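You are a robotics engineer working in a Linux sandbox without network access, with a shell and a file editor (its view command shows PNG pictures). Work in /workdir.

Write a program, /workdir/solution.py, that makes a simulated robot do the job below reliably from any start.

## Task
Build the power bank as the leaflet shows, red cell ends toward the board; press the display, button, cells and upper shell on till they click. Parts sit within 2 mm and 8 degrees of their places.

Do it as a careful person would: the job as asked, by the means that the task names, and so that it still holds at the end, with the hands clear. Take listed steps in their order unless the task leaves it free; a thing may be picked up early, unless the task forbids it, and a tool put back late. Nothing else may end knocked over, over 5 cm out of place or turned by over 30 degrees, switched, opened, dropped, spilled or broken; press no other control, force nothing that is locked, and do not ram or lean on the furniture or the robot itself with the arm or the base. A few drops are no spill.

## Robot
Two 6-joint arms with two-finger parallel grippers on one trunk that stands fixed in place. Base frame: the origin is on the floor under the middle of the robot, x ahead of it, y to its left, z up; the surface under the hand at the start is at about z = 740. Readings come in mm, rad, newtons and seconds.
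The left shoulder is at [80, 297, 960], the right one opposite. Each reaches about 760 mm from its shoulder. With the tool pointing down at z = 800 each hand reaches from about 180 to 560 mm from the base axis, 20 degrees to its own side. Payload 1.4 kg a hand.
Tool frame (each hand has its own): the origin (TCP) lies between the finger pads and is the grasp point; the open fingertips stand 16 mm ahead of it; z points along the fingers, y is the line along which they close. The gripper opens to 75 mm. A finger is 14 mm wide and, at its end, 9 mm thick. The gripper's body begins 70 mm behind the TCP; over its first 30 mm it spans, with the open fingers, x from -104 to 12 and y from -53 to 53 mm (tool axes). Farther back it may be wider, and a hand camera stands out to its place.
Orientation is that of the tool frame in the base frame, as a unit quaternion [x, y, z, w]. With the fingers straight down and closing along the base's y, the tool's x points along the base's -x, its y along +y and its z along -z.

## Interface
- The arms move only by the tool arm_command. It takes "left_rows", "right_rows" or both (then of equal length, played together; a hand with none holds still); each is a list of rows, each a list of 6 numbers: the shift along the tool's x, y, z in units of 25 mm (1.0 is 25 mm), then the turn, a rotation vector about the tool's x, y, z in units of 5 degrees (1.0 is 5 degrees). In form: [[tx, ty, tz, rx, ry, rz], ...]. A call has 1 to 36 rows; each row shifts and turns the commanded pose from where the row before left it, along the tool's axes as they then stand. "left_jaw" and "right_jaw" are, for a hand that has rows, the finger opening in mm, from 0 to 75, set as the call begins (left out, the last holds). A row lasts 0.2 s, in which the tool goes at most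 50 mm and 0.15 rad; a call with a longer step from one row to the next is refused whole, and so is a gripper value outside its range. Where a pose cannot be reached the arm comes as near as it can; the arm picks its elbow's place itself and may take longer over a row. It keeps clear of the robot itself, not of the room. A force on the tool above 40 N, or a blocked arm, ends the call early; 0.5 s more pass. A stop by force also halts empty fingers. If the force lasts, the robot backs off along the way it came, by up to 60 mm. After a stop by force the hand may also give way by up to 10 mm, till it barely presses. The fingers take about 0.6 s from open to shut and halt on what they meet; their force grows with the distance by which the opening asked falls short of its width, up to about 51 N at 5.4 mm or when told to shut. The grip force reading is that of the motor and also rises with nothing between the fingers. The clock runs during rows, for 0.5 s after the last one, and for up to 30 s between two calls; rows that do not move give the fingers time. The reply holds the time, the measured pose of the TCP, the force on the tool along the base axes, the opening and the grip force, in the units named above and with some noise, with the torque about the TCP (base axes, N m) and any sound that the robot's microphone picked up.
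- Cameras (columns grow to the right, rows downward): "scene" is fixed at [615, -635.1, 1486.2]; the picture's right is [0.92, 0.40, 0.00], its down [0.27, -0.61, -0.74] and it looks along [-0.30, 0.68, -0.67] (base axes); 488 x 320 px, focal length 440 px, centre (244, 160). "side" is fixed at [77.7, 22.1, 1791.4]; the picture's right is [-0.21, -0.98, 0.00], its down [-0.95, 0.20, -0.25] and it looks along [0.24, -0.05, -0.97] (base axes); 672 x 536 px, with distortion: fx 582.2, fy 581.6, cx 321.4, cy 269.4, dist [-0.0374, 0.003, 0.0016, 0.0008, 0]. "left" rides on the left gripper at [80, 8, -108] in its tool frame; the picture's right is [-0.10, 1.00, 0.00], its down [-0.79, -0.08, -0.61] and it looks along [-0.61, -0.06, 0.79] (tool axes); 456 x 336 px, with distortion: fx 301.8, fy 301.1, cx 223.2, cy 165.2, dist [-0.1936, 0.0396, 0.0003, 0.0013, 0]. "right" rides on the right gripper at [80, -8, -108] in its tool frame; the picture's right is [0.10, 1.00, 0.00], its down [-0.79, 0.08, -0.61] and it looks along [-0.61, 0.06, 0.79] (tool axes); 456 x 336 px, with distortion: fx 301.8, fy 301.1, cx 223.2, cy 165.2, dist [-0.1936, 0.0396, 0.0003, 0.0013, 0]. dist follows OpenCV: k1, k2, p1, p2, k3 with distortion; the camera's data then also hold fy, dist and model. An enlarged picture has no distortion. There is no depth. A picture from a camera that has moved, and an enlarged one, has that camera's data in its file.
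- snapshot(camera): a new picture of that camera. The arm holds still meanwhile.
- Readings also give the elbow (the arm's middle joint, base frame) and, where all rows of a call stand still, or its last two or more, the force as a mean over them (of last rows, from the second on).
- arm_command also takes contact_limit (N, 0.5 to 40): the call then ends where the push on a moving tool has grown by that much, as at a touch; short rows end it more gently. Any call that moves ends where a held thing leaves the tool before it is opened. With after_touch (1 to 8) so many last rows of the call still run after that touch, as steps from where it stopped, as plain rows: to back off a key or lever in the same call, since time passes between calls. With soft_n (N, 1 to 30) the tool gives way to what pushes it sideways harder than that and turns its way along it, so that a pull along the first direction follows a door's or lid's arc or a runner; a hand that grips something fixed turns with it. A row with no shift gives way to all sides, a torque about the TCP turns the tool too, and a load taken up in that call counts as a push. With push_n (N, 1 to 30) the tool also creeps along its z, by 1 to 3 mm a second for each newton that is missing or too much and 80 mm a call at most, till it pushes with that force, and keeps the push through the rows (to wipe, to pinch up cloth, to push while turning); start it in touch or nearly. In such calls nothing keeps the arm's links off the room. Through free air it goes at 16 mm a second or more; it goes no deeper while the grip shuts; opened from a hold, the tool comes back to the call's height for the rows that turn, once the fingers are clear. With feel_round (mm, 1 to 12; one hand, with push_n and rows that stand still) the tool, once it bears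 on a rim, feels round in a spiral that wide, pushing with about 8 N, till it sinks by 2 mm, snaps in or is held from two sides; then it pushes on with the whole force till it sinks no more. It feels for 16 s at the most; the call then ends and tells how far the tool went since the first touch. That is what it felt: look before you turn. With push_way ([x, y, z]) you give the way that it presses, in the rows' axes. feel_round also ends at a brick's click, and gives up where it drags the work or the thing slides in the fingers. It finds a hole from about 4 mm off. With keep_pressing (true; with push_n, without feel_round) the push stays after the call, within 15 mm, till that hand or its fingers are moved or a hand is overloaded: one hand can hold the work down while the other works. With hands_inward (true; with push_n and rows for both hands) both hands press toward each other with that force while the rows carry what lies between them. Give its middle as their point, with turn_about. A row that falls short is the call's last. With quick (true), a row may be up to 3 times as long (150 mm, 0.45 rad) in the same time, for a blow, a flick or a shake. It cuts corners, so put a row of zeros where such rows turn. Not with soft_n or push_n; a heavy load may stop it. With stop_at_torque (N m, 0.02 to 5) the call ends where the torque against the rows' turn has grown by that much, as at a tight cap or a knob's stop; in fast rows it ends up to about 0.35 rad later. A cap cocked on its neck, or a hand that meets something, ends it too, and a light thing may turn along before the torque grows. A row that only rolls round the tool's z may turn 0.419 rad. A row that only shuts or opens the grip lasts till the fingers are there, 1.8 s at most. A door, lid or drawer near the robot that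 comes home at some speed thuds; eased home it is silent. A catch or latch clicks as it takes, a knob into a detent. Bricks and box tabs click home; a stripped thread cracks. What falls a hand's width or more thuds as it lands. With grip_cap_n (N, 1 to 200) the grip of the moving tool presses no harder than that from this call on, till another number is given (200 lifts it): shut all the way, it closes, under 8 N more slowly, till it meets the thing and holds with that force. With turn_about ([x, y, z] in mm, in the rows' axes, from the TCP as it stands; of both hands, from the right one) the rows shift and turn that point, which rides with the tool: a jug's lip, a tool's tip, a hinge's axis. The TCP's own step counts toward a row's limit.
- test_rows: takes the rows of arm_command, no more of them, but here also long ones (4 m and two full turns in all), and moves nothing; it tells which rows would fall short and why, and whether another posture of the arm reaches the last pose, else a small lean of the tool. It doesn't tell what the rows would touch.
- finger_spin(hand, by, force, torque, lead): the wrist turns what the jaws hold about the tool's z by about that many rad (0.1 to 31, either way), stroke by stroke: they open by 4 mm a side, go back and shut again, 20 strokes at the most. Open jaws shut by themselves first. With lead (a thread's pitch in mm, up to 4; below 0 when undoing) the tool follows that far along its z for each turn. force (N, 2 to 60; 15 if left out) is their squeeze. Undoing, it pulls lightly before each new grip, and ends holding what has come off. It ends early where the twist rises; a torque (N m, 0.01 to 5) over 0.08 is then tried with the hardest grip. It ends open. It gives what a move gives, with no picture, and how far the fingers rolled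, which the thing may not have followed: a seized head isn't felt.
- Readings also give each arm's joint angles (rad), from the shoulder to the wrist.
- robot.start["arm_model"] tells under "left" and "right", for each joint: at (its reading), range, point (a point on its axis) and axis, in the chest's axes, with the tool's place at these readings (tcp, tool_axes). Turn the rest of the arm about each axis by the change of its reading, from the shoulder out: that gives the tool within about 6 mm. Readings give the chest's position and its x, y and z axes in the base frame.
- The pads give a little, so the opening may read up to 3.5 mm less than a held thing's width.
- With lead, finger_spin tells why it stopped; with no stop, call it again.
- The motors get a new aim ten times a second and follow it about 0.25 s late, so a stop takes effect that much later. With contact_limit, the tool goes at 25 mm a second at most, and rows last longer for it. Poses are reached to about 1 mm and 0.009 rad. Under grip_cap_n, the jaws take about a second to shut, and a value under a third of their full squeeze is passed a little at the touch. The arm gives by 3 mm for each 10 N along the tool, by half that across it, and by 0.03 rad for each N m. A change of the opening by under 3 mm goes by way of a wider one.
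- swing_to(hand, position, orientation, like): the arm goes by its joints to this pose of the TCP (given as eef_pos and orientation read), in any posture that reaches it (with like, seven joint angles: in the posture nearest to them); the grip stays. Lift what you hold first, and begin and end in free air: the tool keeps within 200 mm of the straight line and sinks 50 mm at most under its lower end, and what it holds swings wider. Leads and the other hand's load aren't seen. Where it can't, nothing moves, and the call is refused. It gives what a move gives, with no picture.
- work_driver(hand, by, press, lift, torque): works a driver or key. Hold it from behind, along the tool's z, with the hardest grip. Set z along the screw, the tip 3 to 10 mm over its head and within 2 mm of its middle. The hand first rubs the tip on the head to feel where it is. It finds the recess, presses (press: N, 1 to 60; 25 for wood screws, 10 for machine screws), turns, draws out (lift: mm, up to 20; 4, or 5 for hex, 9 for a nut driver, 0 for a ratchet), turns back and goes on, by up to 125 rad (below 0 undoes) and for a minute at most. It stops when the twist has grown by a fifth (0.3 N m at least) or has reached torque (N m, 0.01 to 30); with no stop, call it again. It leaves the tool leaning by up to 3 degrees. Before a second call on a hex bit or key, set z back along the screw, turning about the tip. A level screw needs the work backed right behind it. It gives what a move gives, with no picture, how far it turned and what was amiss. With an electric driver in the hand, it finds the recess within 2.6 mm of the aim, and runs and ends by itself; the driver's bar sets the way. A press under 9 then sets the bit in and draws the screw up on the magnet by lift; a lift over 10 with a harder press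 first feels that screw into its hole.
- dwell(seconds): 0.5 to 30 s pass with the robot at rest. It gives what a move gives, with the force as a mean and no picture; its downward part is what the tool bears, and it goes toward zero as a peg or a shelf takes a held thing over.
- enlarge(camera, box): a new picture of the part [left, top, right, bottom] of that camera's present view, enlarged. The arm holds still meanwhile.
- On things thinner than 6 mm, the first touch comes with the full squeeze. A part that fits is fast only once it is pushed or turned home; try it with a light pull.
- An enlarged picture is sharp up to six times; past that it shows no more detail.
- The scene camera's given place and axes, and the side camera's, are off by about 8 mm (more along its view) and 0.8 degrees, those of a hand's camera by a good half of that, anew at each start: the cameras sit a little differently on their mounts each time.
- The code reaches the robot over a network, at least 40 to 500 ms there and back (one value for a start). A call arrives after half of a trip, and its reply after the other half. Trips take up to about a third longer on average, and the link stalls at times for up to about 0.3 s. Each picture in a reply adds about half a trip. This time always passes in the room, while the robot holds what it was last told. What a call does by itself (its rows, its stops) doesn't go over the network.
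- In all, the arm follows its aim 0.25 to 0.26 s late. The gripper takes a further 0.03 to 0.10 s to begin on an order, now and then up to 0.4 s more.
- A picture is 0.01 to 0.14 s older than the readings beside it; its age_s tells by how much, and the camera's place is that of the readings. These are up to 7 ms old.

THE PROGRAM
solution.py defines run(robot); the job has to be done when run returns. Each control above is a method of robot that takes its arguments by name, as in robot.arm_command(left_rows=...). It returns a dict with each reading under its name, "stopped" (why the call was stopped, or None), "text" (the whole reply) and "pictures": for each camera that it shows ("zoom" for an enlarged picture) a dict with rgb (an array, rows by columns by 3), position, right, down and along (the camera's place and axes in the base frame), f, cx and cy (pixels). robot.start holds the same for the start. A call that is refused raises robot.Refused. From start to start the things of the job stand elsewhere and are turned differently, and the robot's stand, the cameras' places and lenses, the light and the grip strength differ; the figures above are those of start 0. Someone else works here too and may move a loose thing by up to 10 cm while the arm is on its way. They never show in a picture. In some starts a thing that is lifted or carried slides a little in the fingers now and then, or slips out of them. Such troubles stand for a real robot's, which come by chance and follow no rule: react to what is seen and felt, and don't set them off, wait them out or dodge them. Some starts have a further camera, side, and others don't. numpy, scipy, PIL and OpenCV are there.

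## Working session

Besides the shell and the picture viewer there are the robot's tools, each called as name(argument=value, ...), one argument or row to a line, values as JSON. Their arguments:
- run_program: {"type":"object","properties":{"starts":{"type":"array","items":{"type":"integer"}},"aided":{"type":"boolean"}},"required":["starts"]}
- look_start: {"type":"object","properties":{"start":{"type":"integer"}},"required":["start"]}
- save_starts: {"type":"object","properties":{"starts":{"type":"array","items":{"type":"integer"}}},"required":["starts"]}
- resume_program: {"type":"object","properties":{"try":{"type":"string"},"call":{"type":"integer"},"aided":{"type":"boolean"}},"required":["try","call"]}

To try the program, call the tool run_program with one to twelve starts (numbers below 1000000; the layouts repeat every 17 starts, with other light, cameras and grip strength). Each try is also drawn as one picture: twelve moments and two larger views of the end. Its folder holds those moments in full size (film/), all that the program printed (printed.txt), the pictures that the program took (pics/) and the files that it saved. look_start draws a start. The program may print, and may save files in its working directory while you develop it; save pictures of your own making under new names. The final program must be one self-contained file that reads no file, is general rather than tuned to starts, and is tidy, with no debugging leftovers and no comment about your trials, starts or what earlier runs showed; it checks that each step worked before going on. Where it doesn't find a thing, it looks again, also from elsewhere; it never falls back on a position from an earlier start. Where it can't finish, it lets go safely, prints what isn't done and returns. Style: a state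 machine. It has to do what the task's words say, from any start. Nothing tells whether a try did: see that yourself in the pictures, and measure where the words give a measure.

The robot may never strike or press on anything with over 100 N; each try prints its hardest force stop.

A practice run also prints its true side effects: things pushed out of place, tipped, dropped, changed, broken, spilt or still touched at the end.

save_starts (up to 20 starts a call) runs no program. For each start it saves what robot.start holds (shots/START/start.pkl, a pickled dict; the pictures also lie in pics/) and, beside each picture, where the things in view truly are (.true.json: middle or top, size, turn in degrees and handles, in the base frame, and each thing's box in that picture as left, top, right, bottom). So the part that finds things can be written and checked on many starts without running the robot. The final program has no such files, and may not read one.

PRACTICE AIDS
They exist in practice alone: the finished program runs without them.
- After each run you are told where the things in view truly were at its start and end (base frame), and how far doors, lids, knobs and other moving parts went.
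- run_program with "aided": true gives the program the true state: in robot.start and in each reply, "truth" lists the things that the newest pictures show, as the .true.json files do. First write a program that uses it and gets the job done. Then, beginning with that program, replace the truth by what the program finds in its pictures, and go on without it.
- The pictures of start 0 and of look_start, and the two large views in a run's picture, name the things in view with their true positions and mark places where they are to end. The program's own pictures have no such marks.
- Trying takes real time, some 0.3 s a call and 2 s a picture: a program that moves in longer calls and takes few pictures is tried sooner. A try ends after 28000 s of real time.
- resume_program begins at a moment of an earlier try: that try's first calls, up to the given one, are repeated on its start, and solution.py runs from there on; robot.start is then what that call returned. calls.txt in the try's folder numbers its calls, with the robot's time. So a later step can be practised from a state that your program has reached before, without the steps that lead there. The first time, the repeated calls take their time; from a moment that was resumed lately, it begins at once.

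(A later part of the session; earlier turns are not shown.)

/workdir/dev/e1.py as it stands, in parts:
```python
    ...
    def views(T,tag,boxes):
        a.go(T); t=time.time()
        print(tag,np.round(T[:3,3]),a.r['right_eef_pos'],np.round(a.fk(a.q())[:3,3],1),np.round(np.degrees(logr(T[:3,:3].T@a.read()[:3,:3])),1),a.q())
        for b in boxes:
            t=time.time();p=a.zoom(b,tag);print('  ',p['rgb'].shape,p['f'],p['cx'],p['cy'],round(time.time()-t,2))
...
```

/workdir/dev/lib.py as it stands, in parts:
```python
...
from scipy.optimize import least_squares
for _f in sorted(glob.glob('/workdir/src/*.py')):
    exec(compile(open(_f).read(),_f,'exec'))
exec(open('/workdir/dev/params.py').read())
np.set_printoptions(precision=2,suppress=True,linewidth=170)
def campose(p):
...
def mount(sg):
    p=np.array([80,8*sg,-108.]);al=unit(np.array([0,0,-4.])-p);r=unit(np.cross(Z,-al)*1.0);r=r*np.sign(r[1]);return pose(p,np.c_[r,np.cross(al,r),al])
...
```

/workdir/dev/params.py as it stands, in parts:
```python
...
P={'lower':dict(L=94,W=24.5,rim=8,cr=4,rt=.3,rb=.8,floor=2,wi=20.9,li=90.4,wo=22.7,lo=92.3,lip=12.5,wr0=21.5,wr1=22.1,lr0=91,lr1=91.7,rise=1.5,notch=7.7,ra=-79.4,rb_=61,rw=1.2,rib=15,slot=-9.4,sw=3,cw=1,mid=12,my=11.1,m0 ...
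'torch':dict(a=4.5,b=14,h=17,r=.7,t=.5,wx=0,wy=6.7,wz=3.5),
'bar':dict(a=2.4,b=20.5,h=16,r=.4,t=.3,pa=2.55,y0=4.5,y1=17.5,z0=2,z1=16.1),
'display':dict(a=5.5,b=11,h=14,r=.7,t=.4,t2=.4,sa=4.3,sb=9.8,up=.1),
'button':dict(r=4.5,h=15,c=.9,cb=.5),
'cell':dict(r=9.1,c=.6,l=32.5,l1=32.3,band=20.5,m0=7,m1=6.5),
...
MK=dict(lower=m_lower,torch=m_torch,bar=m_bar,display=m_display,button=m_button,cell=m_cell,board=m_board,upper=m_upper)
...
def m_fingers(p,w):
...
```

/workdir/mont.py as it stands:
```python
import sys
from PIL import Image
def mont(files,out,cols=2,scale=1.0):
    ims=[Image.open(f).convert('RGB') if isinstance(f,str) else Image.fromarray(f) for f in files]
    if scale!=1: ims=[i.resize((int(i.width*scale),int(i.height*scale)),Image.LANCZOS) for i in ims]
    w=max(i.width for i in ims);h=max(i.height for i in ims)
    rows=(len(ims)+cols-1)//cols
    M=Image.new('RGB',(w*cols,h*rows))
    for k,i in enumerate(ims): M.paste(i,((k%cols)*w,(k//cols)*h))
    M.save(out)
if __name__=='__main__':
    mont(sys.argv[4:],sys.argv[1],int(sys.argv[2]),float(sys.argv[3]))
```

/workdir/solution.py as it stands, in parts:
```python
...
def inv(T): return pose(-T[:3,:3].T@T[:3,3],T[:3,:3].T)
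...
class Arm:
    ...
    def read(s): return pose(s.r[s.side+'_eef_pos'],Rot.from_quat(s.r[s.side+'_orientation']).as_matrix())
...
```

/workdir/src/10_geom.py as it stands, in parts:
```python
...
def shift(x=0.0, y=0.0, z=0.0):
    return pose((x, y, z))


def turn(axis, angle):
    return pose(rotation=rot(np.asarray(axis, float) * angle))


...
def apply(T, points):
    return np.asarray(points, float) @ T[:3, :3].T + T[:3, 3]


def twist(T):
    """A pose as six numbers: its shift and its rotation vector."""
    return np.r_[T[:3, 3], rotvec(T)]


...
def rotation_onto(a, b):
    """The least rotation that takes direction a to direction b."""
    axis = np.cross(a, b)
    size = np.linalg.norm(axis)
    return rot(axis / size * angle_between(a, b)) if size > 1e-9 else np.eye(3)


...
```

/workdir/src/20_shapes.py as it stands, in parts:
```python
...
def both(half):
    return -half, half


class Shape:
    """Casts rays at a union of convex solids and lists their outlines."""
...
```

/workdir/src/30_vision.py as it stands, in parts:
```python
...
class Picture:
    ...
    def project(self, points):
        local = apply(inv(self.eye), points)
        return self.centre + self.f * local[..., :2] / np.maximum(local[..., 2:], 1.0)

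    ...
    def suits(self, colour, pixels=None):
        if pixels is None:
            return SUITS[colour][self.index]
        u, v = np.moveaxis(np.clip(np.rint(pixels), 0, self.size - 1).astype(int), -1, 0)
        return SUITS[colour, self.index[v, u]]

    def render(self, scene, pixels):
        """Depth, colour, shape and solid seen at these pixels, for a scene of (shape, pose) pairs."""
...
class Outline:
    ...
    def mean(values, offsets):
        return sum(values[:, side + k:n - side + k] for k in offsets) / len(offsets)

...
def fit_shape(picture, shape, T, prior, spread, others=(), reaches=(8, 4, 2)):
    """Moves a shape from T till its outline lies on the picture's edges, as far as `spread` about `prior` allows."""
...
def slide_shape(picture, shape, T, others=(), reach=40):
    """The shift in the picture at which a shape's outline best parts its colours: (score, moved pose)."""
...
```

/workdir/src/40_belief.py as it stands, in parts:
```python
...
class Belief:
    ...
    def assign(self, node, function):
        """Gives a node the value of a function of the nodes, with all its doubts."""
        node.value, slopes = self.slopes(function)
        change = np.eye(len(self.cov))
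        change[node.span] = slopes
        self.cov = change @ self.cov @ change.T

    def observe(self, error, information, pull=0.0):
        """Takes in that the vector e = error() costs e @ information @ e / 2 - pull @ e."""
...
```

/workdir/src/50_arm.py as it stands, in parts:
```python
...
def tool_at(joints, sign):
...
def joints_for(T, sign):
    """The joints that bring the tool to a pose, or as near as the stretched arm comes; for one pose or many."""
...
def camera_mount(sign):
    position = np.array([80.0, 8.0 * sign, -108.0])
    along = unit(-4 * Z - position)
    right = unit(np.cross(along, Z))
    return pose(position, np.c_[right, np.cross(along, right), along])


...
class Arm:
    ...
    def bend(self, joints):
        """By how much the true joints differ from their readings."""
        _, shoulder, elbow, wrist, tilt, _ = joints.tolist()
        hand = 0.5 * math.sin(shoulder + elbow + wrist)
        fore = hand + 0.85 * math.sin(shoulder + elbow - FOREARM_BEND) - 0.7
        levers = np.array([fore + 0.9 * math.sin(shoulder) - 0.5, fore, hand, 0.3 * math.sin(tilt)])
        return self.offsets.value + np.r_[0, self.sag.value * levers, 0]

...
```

View /workdir/tmp/a.png

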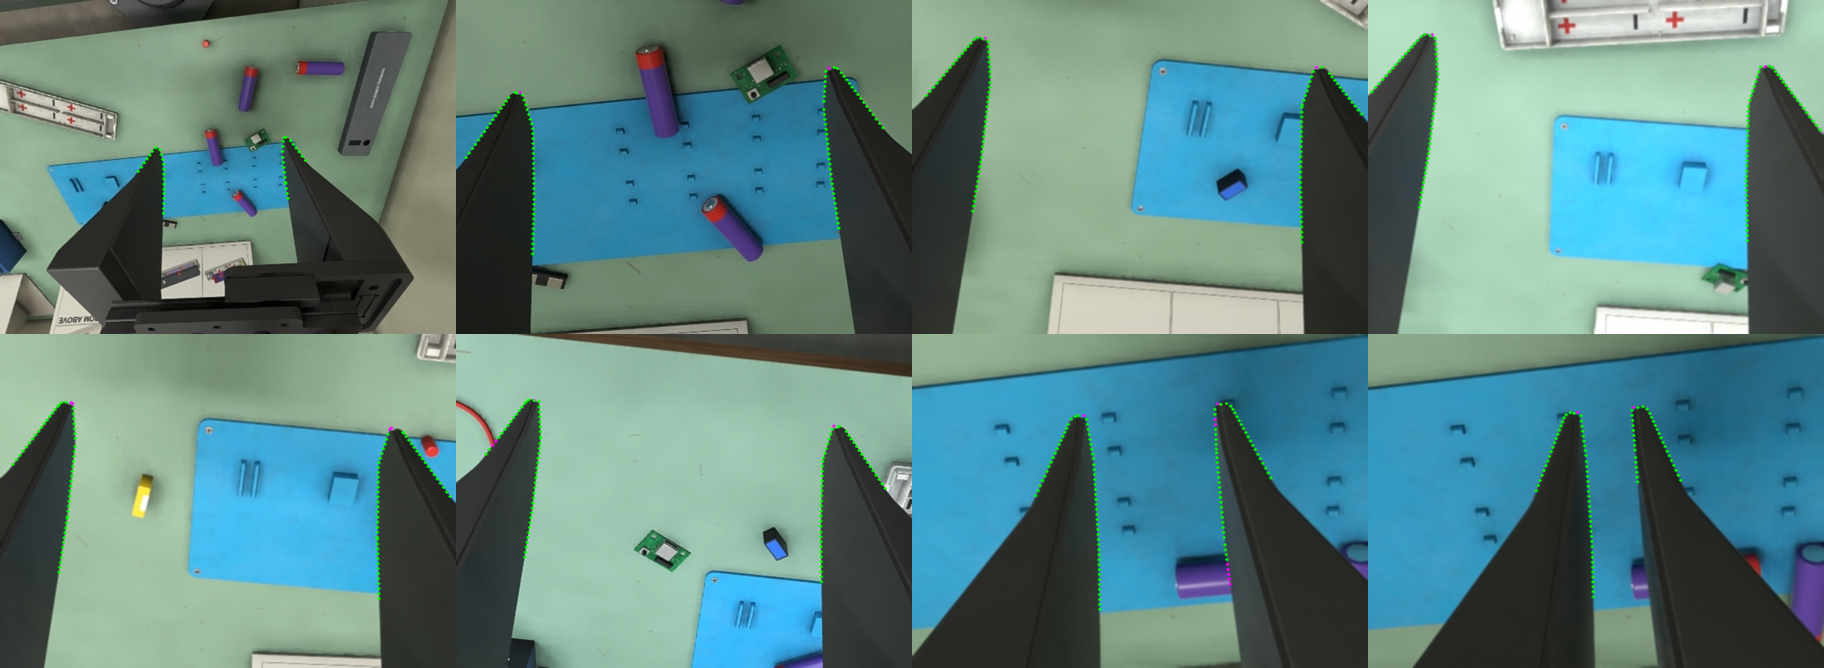

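```bash
cd /workdir && cat > dev/kinds_dev.py <<'E'
def _solids(n): return MK[n](P[n])
LOWER_SOLIDS, TORCH_SOLIDS, BAR_SOLIDS, BOARD_SOLIDS = map(_solids, ('lower', 'torch', 'bar', 'board'))
DISPLAY_SOLIDS, BUTTON_SOLIDS, CELL_SOLIDS, UPPER_SOLIDS = map(_solids, ('display', 'button', 'cell', 'upper'))
def finger_solids(width): return m_fingers(P['fingers'], width)
E
cat > src/23_kinds.py <<'E'
# ---------------------------------------------------------------------------
# The parts: how they can lie, how they are held and where they belong
# ---------------------------------------------------------------------------

FINGERTIP = np.array([1.0, 0.0, 16.0])
SIDES = (X, -X, Y, -Y)
HALF_TURNS = (np.eye(4), turn(Z, math.pi))


@dataclass(eq=False)
class Grasp:
    G: np.ndarray       # the tool in the part's frame
    width: float
    fits: bool          # whether the part can go into the shell in this grasp
    cost: float


def grasps(tips, closing, width, way=-Z, fits=True, cost=0.0):
    """The two grasps, half a turn apart, that bring the fingertips to a point of the part."""
    frames = [np.c_[np.cross(y, way), y, way] for y in (closing, -closing)]
    return [Grasp(pose(tips - axes @ FINGERTIP, axes), width, fits, cost) for axes in frames]


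def pinches(point, closing, width, past=3.0, cost=0.0):
    """Grasps from all round a closing axis, with the fingertips so many mm past a point of the part."""
    ways = [rot(closing * angle) @ (X if abs(closing[2]) > 0.5 else -Z) for angle in np.arange(24) * 15 * DEG]
    return [grasp for way in ways for grasp in grasps(point + past * way, closing, width, way, False, cost)]


@dataclass(eq=False)
class Kind:
    name: str
    solids: list
    colour: int                 # the colour by which it is sought
    grasps: list
    faces: tuple = (-Z,)        # its directions that can point down while it rests, upright first
    turns: tuple = (np.eye(4),)  # the turns that leave it alike
    spin: int = None            # the axis about which it is round
    number: int = 1
    entry: float = 0.0          # how far over its seat it begins to touch the shell
    release: float = 0.0        # how far over its seat it is let go
    clicks: bool = False

    def __post_init__(self):
        self.shape = Shape(self.solids)
        self.reach = float(np.linalg.norm(self.shape.high - self.shape.middle))

    def doubt(self, mm, angle):
        """Six sigmas for its pose; none for a spin, which cannot be seen."""
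        return np.r_[[mm] * 3, [0.0 if axis == self.spin else angle for axis in range(3)]]

    def face_down(self, T):
        return min(self.faces, key=lambda face: T[2, :3] @ face)

    def resting(self, face, point, yaw):
        """Its pose on a face, with its middle over a point of the surface."""
        T = turn(Z, yaw) @ pose(rotation=rotation_onto(face, -Z) if face[2] < 0.9 else rot(math.pi * X))
        middle, foot = apply(T, self.shape.middle), apply(T, self.shape.points)[:, 2].min()
        return pose(np.asarray(point) - (middle[0], middle[1], foot)) @ T


LOWER = Kind("lower shell", LOWER_SOLIDS, WHITE, grasps((0, 0, 2), Y, 48.7, fits=False))
TORCH = Kind("torch", TORCH_SOLIDS, YELLOW,
             grasps((0, 0, 12), X, 9) + grasps((0, 0, 12), Y, 28, cost=0.3)
             + pinches((0, 0, 8.5), X, 9) + pinches((0, 0, 8.5), Y, 28) + pinches((0, 0, 8.5), Z, 17),
             faces=(-Z, Z, *SIDES), entry=13, release=2)
BAR = Kind("contact bar", BAR_SOLIDS, BLACK,
           grasps((0, 0, 11), X, 5) + grasps((0, 0, 11), Y, 41, cost=0.3)
           + pinches((0, 0, 8), X, 5) + pinches((0, 0, 8), Y, 41) + pinches((0, 0, 8), Z, 16),
           faces=(-Z, Z, X, Y), turns=HALF_TURNS, entry=12, release=1.5)
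BOARD = Kind("board", BOARD_SOLIDS, GREEN,
             grasps((6, 0, 3.2), Y, 14)
             + [g for g in pinches((6.5, 0, 6), Y, 14) + pinches((1.9, -3, 5.5), X, 23.4, cost=0.3) if g.G[2, 2] < -0.6]
             + pinches((0, 0, 0.7), Y, 40, cost=1.0),
             faces=(-Z, Z, X), entry=10, release=1)
DISPLAY = Kind("display", DISPLAY_SOLIDS, BLUE,
               grasps((0, 0, 8), X, 11) + grasps((0, 0, 8), Y, 22, cost=0.3)
               + pinches((0, 0, 7), X, 11) + pinches((0, 0, 7), Y, 22) + pinches((0, 0, 7), Z, 14),
               faces=(-Z, Z, X, Y), turns=HALF_TURNS, entry=9, clicks=True)
BUTTON = Kind("button", BUTTON_SOLIDS, RED,
              grasps((0, 0, 9), X, 8.9) + pinches((0, 0, 7.5), Y, 8.9),
              faces=(-Z, Z, X), turns=tuple(turn(Z, a) for a in np.arange(12) * 30 * DEG), spin=2, entry=9, clicks=True)
CELL = Kind("cell", CELL_SOLIDS, PURPLE,
            grasps((0, 0, -2), Y, 18.4) + pinches((0, 0, 0), Y, 18.4, 4) + pinches((0, 0, 0), X, 65, cost=0.5),
            spin=0, number=4, entry=14, release=5, clicks=True)
UPPER = Kind("upper shell", UPPER_SOLIDS, GREY,
             grasps((0, 0, 7), Y, 48.3) + pinches((0, 0, 8), Y, 48.3),
             entry=16, release=2, clicks=True)
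KINDS = (LOWER, UPPER, CELL, TORCH, BOARD, DISPLAY, BAR, BUTTON)

# The leaflet's steps: each part with its seat in the lower shell, whose x points to the board.
STEPS = ((TORCH, shift(-85.5, 0, 2)), (BAR, shift(-9.4, 0, 2)), (BOARD, shift(76.8, 0, 3)),
         (DISPLAY, shift(69.4, -7.2, 6)), (BUTTON, shift(69.4, 13, 8)),
         *((CELL, shift(x, y, 11.3)) for x in (-45.6, 26.2) for y in (-11.1, 11.1)),
         (UPPER, shift(0, 0, 7.5)))


E
cat > src/60_world.py <<'E'
# ---------------------------------------------------------------------------
# The things on the bench
# ---------------------------------------------------------------------------

BENCH_TOP, MAT_THICKNESS = 740.0, 3.0
FINGER_SHAPES = [Shape([(UNKNOWN, points) for _, points in finger_solids(0) if points[:, 1].mean() * sign > 0])
                 for sign in (1, -1)]
GRIPPER_BODY = Shape([box(UNKNOWN, (-104, 15), both(60), (-100, -58))])


class Thing:
    """A part. Its node is its pose on the bench, or in the frame of the arm or the shell that carries it."""

    def __init__(self, kind, belief):
        self.kind, self.belief = kind, belief
        self.node = belief.add(np.eye(4), np.zeros(6))
        self.carrier = None
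        self.known = False

    def pose(self):
        return self.node.value if self.carrier is None else self.carrier.pose() @ self.node.value

    def middle(self):
        return apply(self.pose(), self.kind.shape.middle)

    def points(self):
        return apply(self.pose(), self.kind.shape.points)

    def hand_to(self, carrier):
        self.belief.assign(self.node, self.pose if carrier is None else lambda: inv(carrier.pose()) @ self.pose())
        self.carrier = carrier

    def loosen(self, mm, angle):
        self.belief.loosen(self.node, self.kind.doubt(mm, angle))

    def put(self, T):
        """Forgets where it was and takes it to be about here."""
        self.carrier, self.known, self.node.value = None, True, T
        self.belief.loosen(self.node, [20, 20, 20, 0.2, 0.2, 0.2], keep=0)

    def rest(self, on_mat):
        """Takes in that it rests on the bench (0), on the uneven mat (1) or partly on both."""
        face, points = self.kind.face_down(self.pose()), self.kind.shape.points
        foot = self.kind.shape.middle + face * ((points - self.kind.shape.middle) @ face).max()
        height = BENCH_TOP + MAT_THICKNESS * on_mat
        sigma = np.array([0.004, 0.004, 0.3] if on_mat == 0 else [0.1, 0.1, 1.3])
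        level = np.array([axis for axis in np.eye(3) if abs(axis @ face) < 0.5])
        if self.kind.spin is not None and not face[self.kind.spin]:
            sigma[:2][level[:, self.kind.spin] == 0] = 0.004
        self.belief.observe(lambda: np.r_[level @ self.pose()[2, :3], apply(self.pose(), foot)[2] - height],
                            np.diag(sigma ** -2))


class World:
    def __init__(self, robot):
        self.belief = Belief()
        self.arms = [Arm(robot, self.belief, side) for side in ("left", "right")]
        self.things = [Thing(kind, self.belief) for kind in KINDS for _ in range(kind.number)]
        self.shell = self.things[0]

    def riders(self, carrier):
        return [thing for thing in self.things if thing.known and thing.carrier is carrier]

    def whole_shape(self, thing):
        """A thing's shape, with all that has been put into it."""
        added = [(colour, apply(rider.node.value, points))
                 for rider in self.riders(thing) for colour, points in rider.kind.solids]
        return Shape(thing.kind.solids + added) if added else thing.kind.shape

    def scene(self, arm, without=None):
        """What may hide a thing from an arm's camera, or show behind it."""
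        hand = arm.pose()
        fingers = [(shape, hand @ shift(y=sign * arm.width / 2)) for shape, sign in zip(FINGER_SHAPES, (1, -1))]
        return [(GRIPPER_BODY, hand), *fingers] + [
            (thing.kind.shape, thing.pose()) for thing in self.things
            if thing.known and (without is None or without not in (thing, thing.carrier))]

    def take_in(self, fit, eye, seen):
        """Takes in a fit made with the camera at `eye`; seen() is what the belief has for that pose in the camera."""
        back = inv(fit.T) @ eye
        self.belief.observe(lambda: twist(back @ seen()), fit.information, fit.pull)

    def find_fingers(self, arm, picture):
        """Learns from the fingers how the camera sits on the hand."""
        def seen():
            return inv(arm.mount.value)

        shape, picture.eye = Shape(finger_solids(arm.width)), arm.mount.value
        spread = self.belief.spread(seen)
        reach = picture.f / 130 * (1 + 2.5 * math.sqrt(spread[1, 1]))
        fit = fit_shape(picture, shape, slide_shape(picture, shape, np.eye(4), (), reach)[1], np.eye(4), spread,
                        reaches=(10, 6, 3, 2))
        if fit.support > 0.5:
            self.take_in(fit, picture.eye, seen)
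        picture.eye = arm.eye()
        return fit.support > 0.5

    def measure(self, arm, thing, picture, slack=1.5):
        """Seeks a thing in a picture near where it should be, give or take `slack` mm; tells whether it is there."""
        def seen():
            return inv(arm.eye()) @ thing.pose()

        picture.eye = arm.eye()
        shape, T, others = self.whole_shape(thing), thing.pose(), self.scene(arm, thing)
        spread = self.belief.spread(seen)
        moved = (slack, min(2 * slack / thing.kind.reach, 0.1))
        loose = spread + np.diag(thing.kind.doubt(*moved) ** 2)
        scale = picture.f / np.linalg.norm(thing.middle() - picture.eye[:3, 3])
        start = slide_shape(picture, shape, T, others, 2.5 * scale * math.sqrt(loose.diagonal()[:3].max()))[1]
        fit = fit_shape(picture, shape, start, T, loose, others, (10, 6, 3, 2))
        if fit.support < 0.5 or fit.count < 15:
            return False
        stray = twist(inv(T) @ fit.T)
        if stray @ np.linalg.solve(np.eye(6) + fit.information @ spread, fit.information @ stray) > 20:
            thing.loosen(*moved)
        self.take_in(fit, picture.eye, seen)
        return True


E
cat > src/70_room.py <<'E'
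# ---------------------------------------------------------------------------
# The room about the hands: a map of heights
# ---------------------------------------------------------------------------

GRID = 2.0
MAP_X, MAP_Y = np.arange(0, 900, GRID), np.arange(-640, 640, GRID)
MAP_CELLS = np.stack(np.meshgrid(MAP_X, MAP_Y, indexing="ij"), -1)
BEAM_FRONT, BEAM_TOP = 168.0, 835.0


def cells_of(points):
    rows = np.clip(((points[..., 0] - MAP_X[0]) / GRID + 0.5).astype(np.int32), 0, len(MAP_X) - 1)
    return rows, np.clip(((points[..., 1] - MAP_Y[0]) / GRID + 0.5).astype(np.int32), 0, len(MAP_Y) - 1)


def disc(radius):
    return cv2.getStructuringElement(cv2.MORPH_ELLIPSE, (2 * round(radius / GRID) + 1,) * 2)


def finger_points(width):
    """Points on both fingers' faces, close together at the tips."""
    points = []
    for z in (16, 12, 8, 3, -4, -12, -24, -38, -52):
        back, thick = -4.5 - 0.9 * (16 - z), np.interp(z, (-66, -12, 16), (31, 7.7, 3.1))
        for x in np.linspace(back, 6.5, 4 if z > 0 else 5):
            points += [(x, sign * (width / 2 + y), z) for sign in (1, -1) for y in (0, thick)]
    return np.array(points)


BODY_POINTS = np.array([(x, y, z) for z in (-70, -100, -170) for x in np.linspace(-104, 12, 6)
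                        for y in np.linspace(-53, 53, 5) if z == -70 or x in (-104, 12) or abs(y) == 53])
CAMERA_POINTS = np.vstack([apply(camera_mount(sign), box(0, both(21), both(21), (-24, 3))[1]) for sign in (1, -1)])


class Room:
    """Where the hand cameras have seen bare bench or mat. All else beyond the bench's near edge counts as tall."""

    def __init__(self):
        self.views = []
        self.bench = self.mat = np.zeros(MAP_CELLS.shape[:2], bool)
        self.ground = np.full(MAP_CELLS.shape[:2], BENCH_TOP, np.float32)
        self.inside = np.full(MAP_CELLS.shape[:2], -100, np.float32)

    def add(self, arm, picture):
        """Keeps a picture, with the readings from which its camera's pose follows."""
        pixels = np.stack(np.meshgrid(*(np.arange(0, n, 4) for n in picture.size)), -1)
        owner = picture.render(hand_shapes(arm), pixels.reshape(-1, 2))[2].reshape(pixels.shape[:2])
        hidden = cv2.resize(cv2.dilate(np.uint8(owner >= 0), np.ones((5, 5))), tuple(picture.size))
        label = np.select([hidden > 0, picture.suits(BENCH) > 0.1, picture.suits(MAT) > 0.1, picture.tone[..., 0] > -0.6],
                          [0, 1, 2, 3], 4)
        self.views.append((arm, arm.joints, picture, np.uint8(label)))

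    def draw(self):
        cells = np.dstack([MAP_CELLS, np.full(MAP_CELLS.shape[:2], BENCH_TOP)])
        seen = np.zeros((5, *MAP_CELLS.shape[:2]), bool)
        for arm, joints, picture, label in self.views:
            picture.eye = tool_at(joints + arm.bend(joints), arm.sign) @ arm.mount.value
            found = cv2.remap(label, np.float32(picture.project(cells)), None, cv2.INTER_NEAREST)
            seen |= found == np.arange(5)[:, None, None]
        bench, mat = (cv2.morphologyEx(np.uint8(mask), cv2.MORPH_OPEN, disc(8)) for mask in seen[1:3])
        count, labels, sizes, _ = cv2.connectedComponentsWithStats(cv2.morphologyEx(mat, cv2.MORPH_CLOSE, disc(16)))
        mat = np.zeros_like(mat)
        if count > 1:
            largest = np.argwhere(labels == 1 + sizes[1:, cv2.CC_STAT_AREA].argmax())
            cv2.fillConvexPoly(mat, cv2.convexHull(np.int32(largest[:, ::-1])), 1)
        free = cv2.morphologyEx(bench | mat, cv2.MORPH_CLOSE, disc(44)) > 0
        shares = np.linspace(0.3, 1, 40)[:, None, None, None]
        behind = free[cells_of(MAP_CELLS * shares)].any(0)
        tall = cv2.morphologyEx(np.uint8(~free & (behind | seen[3])), cv2.MORPH_OPEN, disc(16))
        self.inside = GRID * (cv2.distanceTransform(tall, cv2.DIST_L2, 5) - cv2.distanceTransform(1 - tall, cv2.DIST_L2, 5))
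        self.mat = mat > 0
        self.bench = (cv2.erode(bench, disc(8)) > 0) & (cv2.dilate(mat, disc(8)) == 0)
        self.ground = np.float32(BENCH_TOP + MAT_THICKNESS * cv2.erode(mat, disc(6)))


class Clearance:
    """Rates hand poses against the room and some things in it."""

    def __init__(self, room, things):
        self.room = room
        tops = np.zeros_like(room.ground)
        for thing in things:
            points, footprint = thing.points(), np.zeros(tops.shape, np.uint8)
            cv2.fillConvexPoly(footprint, cv2.convexHull(np.stack(cells_of(points)[::-1], -1)), 1)
            tops = np.maximum(tops, footprint * np.float32(points[:, 2].max()))
        self.near, self.wide = (cv2.dilate(tops, disc(radius)) for radius in (2, 12))
        self.wide = np.maximum(self.wide, room.ground)

    def reach_cost(self, arm, poses):
        """Low where the arm has room to move about these poses, endless where it cannot take them."""
        joints = joints_for(poses, arm.sign)
        readings = joints - arm.offsets.value
        spare = np.minimum(readings - JOINT_LOW, JOINT_HIGH - readings).min(-1)
        possible = (spare > 0) & (joints[..., 2] > JOINT_LOW[2]) & (poses[..., 1, 3] * arm.sign > -140)
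        return np.where(possible, np.clip(1 - spare / 0.2, 0, 1) ** 2, np.inf)

    def body_cost(self, poses, load=np.zeros((0, 3))):
        """The cost of how near the gripper's body, its camera and a load come to the bench, the robot and tall things.

        Tall things may lean back, as a card that stands there does, so a high point may reach over them at a price.
        """
        points = np.vstack([CAMERA_POINTS, BODY_POINTS, load]) @ poses[:, :3, :3].transpose(0, 2, 1) + poses[:, None, :3, 3]
        where, height = cells_of(points), points[..., 2] - BENCH_TOP
        inside = self.room.inside[where]
        low = (points[..., 2] - self.wide[where])[:, :len(points[0]) - len(load)].min(1)
        fouls = np.maximum((inside - 0.33 * height + 8).max(1), 1 - low)
        front = np.where((np.arange(points.shape[1]) < len(CAMERA_POINTS)) & (points[..., 2] > BEAM_TOP), 110, BEAM_FRONT)
        fouls = np.maximum(fouls, (front - points[..., 0]).max(1))
        return np.where(fouls > 0, 50 + fouls, 0) + np.clip(inside.max(1) + 25, 0, None) / 15

    def finger_cost(self, poses, width):
        """The cost of how near the fingers come to other things while they open from this width."""
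        cost = 0.0
        for opening, price in ((width + 3, 6.0), (width + 8, 3.0), (width + 16, 0.5)):
            points = finger_points(min(opening, OPEN)) @ poses[:, :3, :3].transpose(0, 2, 1) + poses[:, None, :3, 3]
            cost = cost + price * (points[..., 2] < self.near[cells_of(points)] + 2).any(1)
        return cost

    def cost(self, arm, poses, width):
        cost = self.reach_cost(arm, poses) + 2 * (1 + poses[:, 2, 2])
        some = np.flatnonzero(np.isfinite(cost))
        for part in np.array_split(some, 1 + len(some) // 2000):
            cost[part] += self.body_cost(poses[part]) + self.finger_cost(poses[part], width)
        return cost


E
python3 - <<'E'
s=open('/workdir/src/60_world.py').read()
s=s.replace('''        hand = arm.pose()
        fingers = [(shape, hand @ shift(y=sign * arm.width / 2)) for shape, sign in zip(FINGER_SHAPES, (1, -1))]
        return [(GRIPPER_BODY, hand), *fingers] + [
            (thing.kind.shape, thing.pose()) for thing in self.things
            if thing.known and (without is None or without not in (thing, thing.carrier))]
''','''        return hand_shapes(arm) + [(thing.kind.shape, thing.pose()) for thing in self.things
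                                   if thing.known and (without is None or without not in (thing, thing.carrier))]
''').replace('''class Thing:''','''def hand_shapes(arm):
    hand = arm.pose()
    return [(GRIPPER_BODY, hand)] + [(shape, hand @ shift(y=sign * arm.width / 2))
                                     for shape, sign in zip(FINGER_SHAPES, (1, -1))]


class Thing:''')
open('/workdir/src/60_world.py','w').write(s)
E
cat > dev/build.py <<'E'
"""build.py [extra files]: src + dev models + extras -> solution.py"""
import glob,sys,json,os
def source(extras=()):
    out=''
    for f in sorted(glob.glob('/workdir/src/*.py')):
        if f.endswith('23_kinds.py') and not os.path.exists('/workdir/src/22_models.py'):
            out+=open('/workdir/dev/params.py').read()+'\nfor _k,_v in %r.items(): P[_k].update({a:b for a,b in _v.items() if a in P[_k]})\n'%json.load(open('/workdir/dev/P.json'))+open('/workdir/dev/kinds_dev.py').read()
        out+=open(f).read()
    for f in extras: out+='\n'+open(f).read()
    return out
if __name__=='__main__':
    s=source(sys.argv[1:]).rstrip('\n')+'\n';compile(s,'solution.py','exec');open('/workdir/solution.py','w').write(s)
E
python3 - <<'E'
s=open('/workdir/dev/lib.py').read()
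a=s.index("for _f in sorted");b=s.index("np.set_print")
s=s[:a]+"sys.path.insert(0,'/workdir/dev');import build\nopen('/tmp/lib_src.py','w').write(build.source());exec(compile(build.source(),'/tmp/lib_src.py','exec'))\nexec(open('/workdir/dev/params.py').read())\n"+s[b:]
open('/workdir/dev/lib.py','w').write(s)
E
python3 -c "
exec(open('dev/lib.py').read());print([(k.name,len(k.grasps)) for k in KINDS])"
```

```text
[('lower shell', 2), ('upper shell', 50), ('cell', 98), ('torch', 148), ('board', 78), ('display', 148), ('contact bar', 148), ('button', 50)]
```

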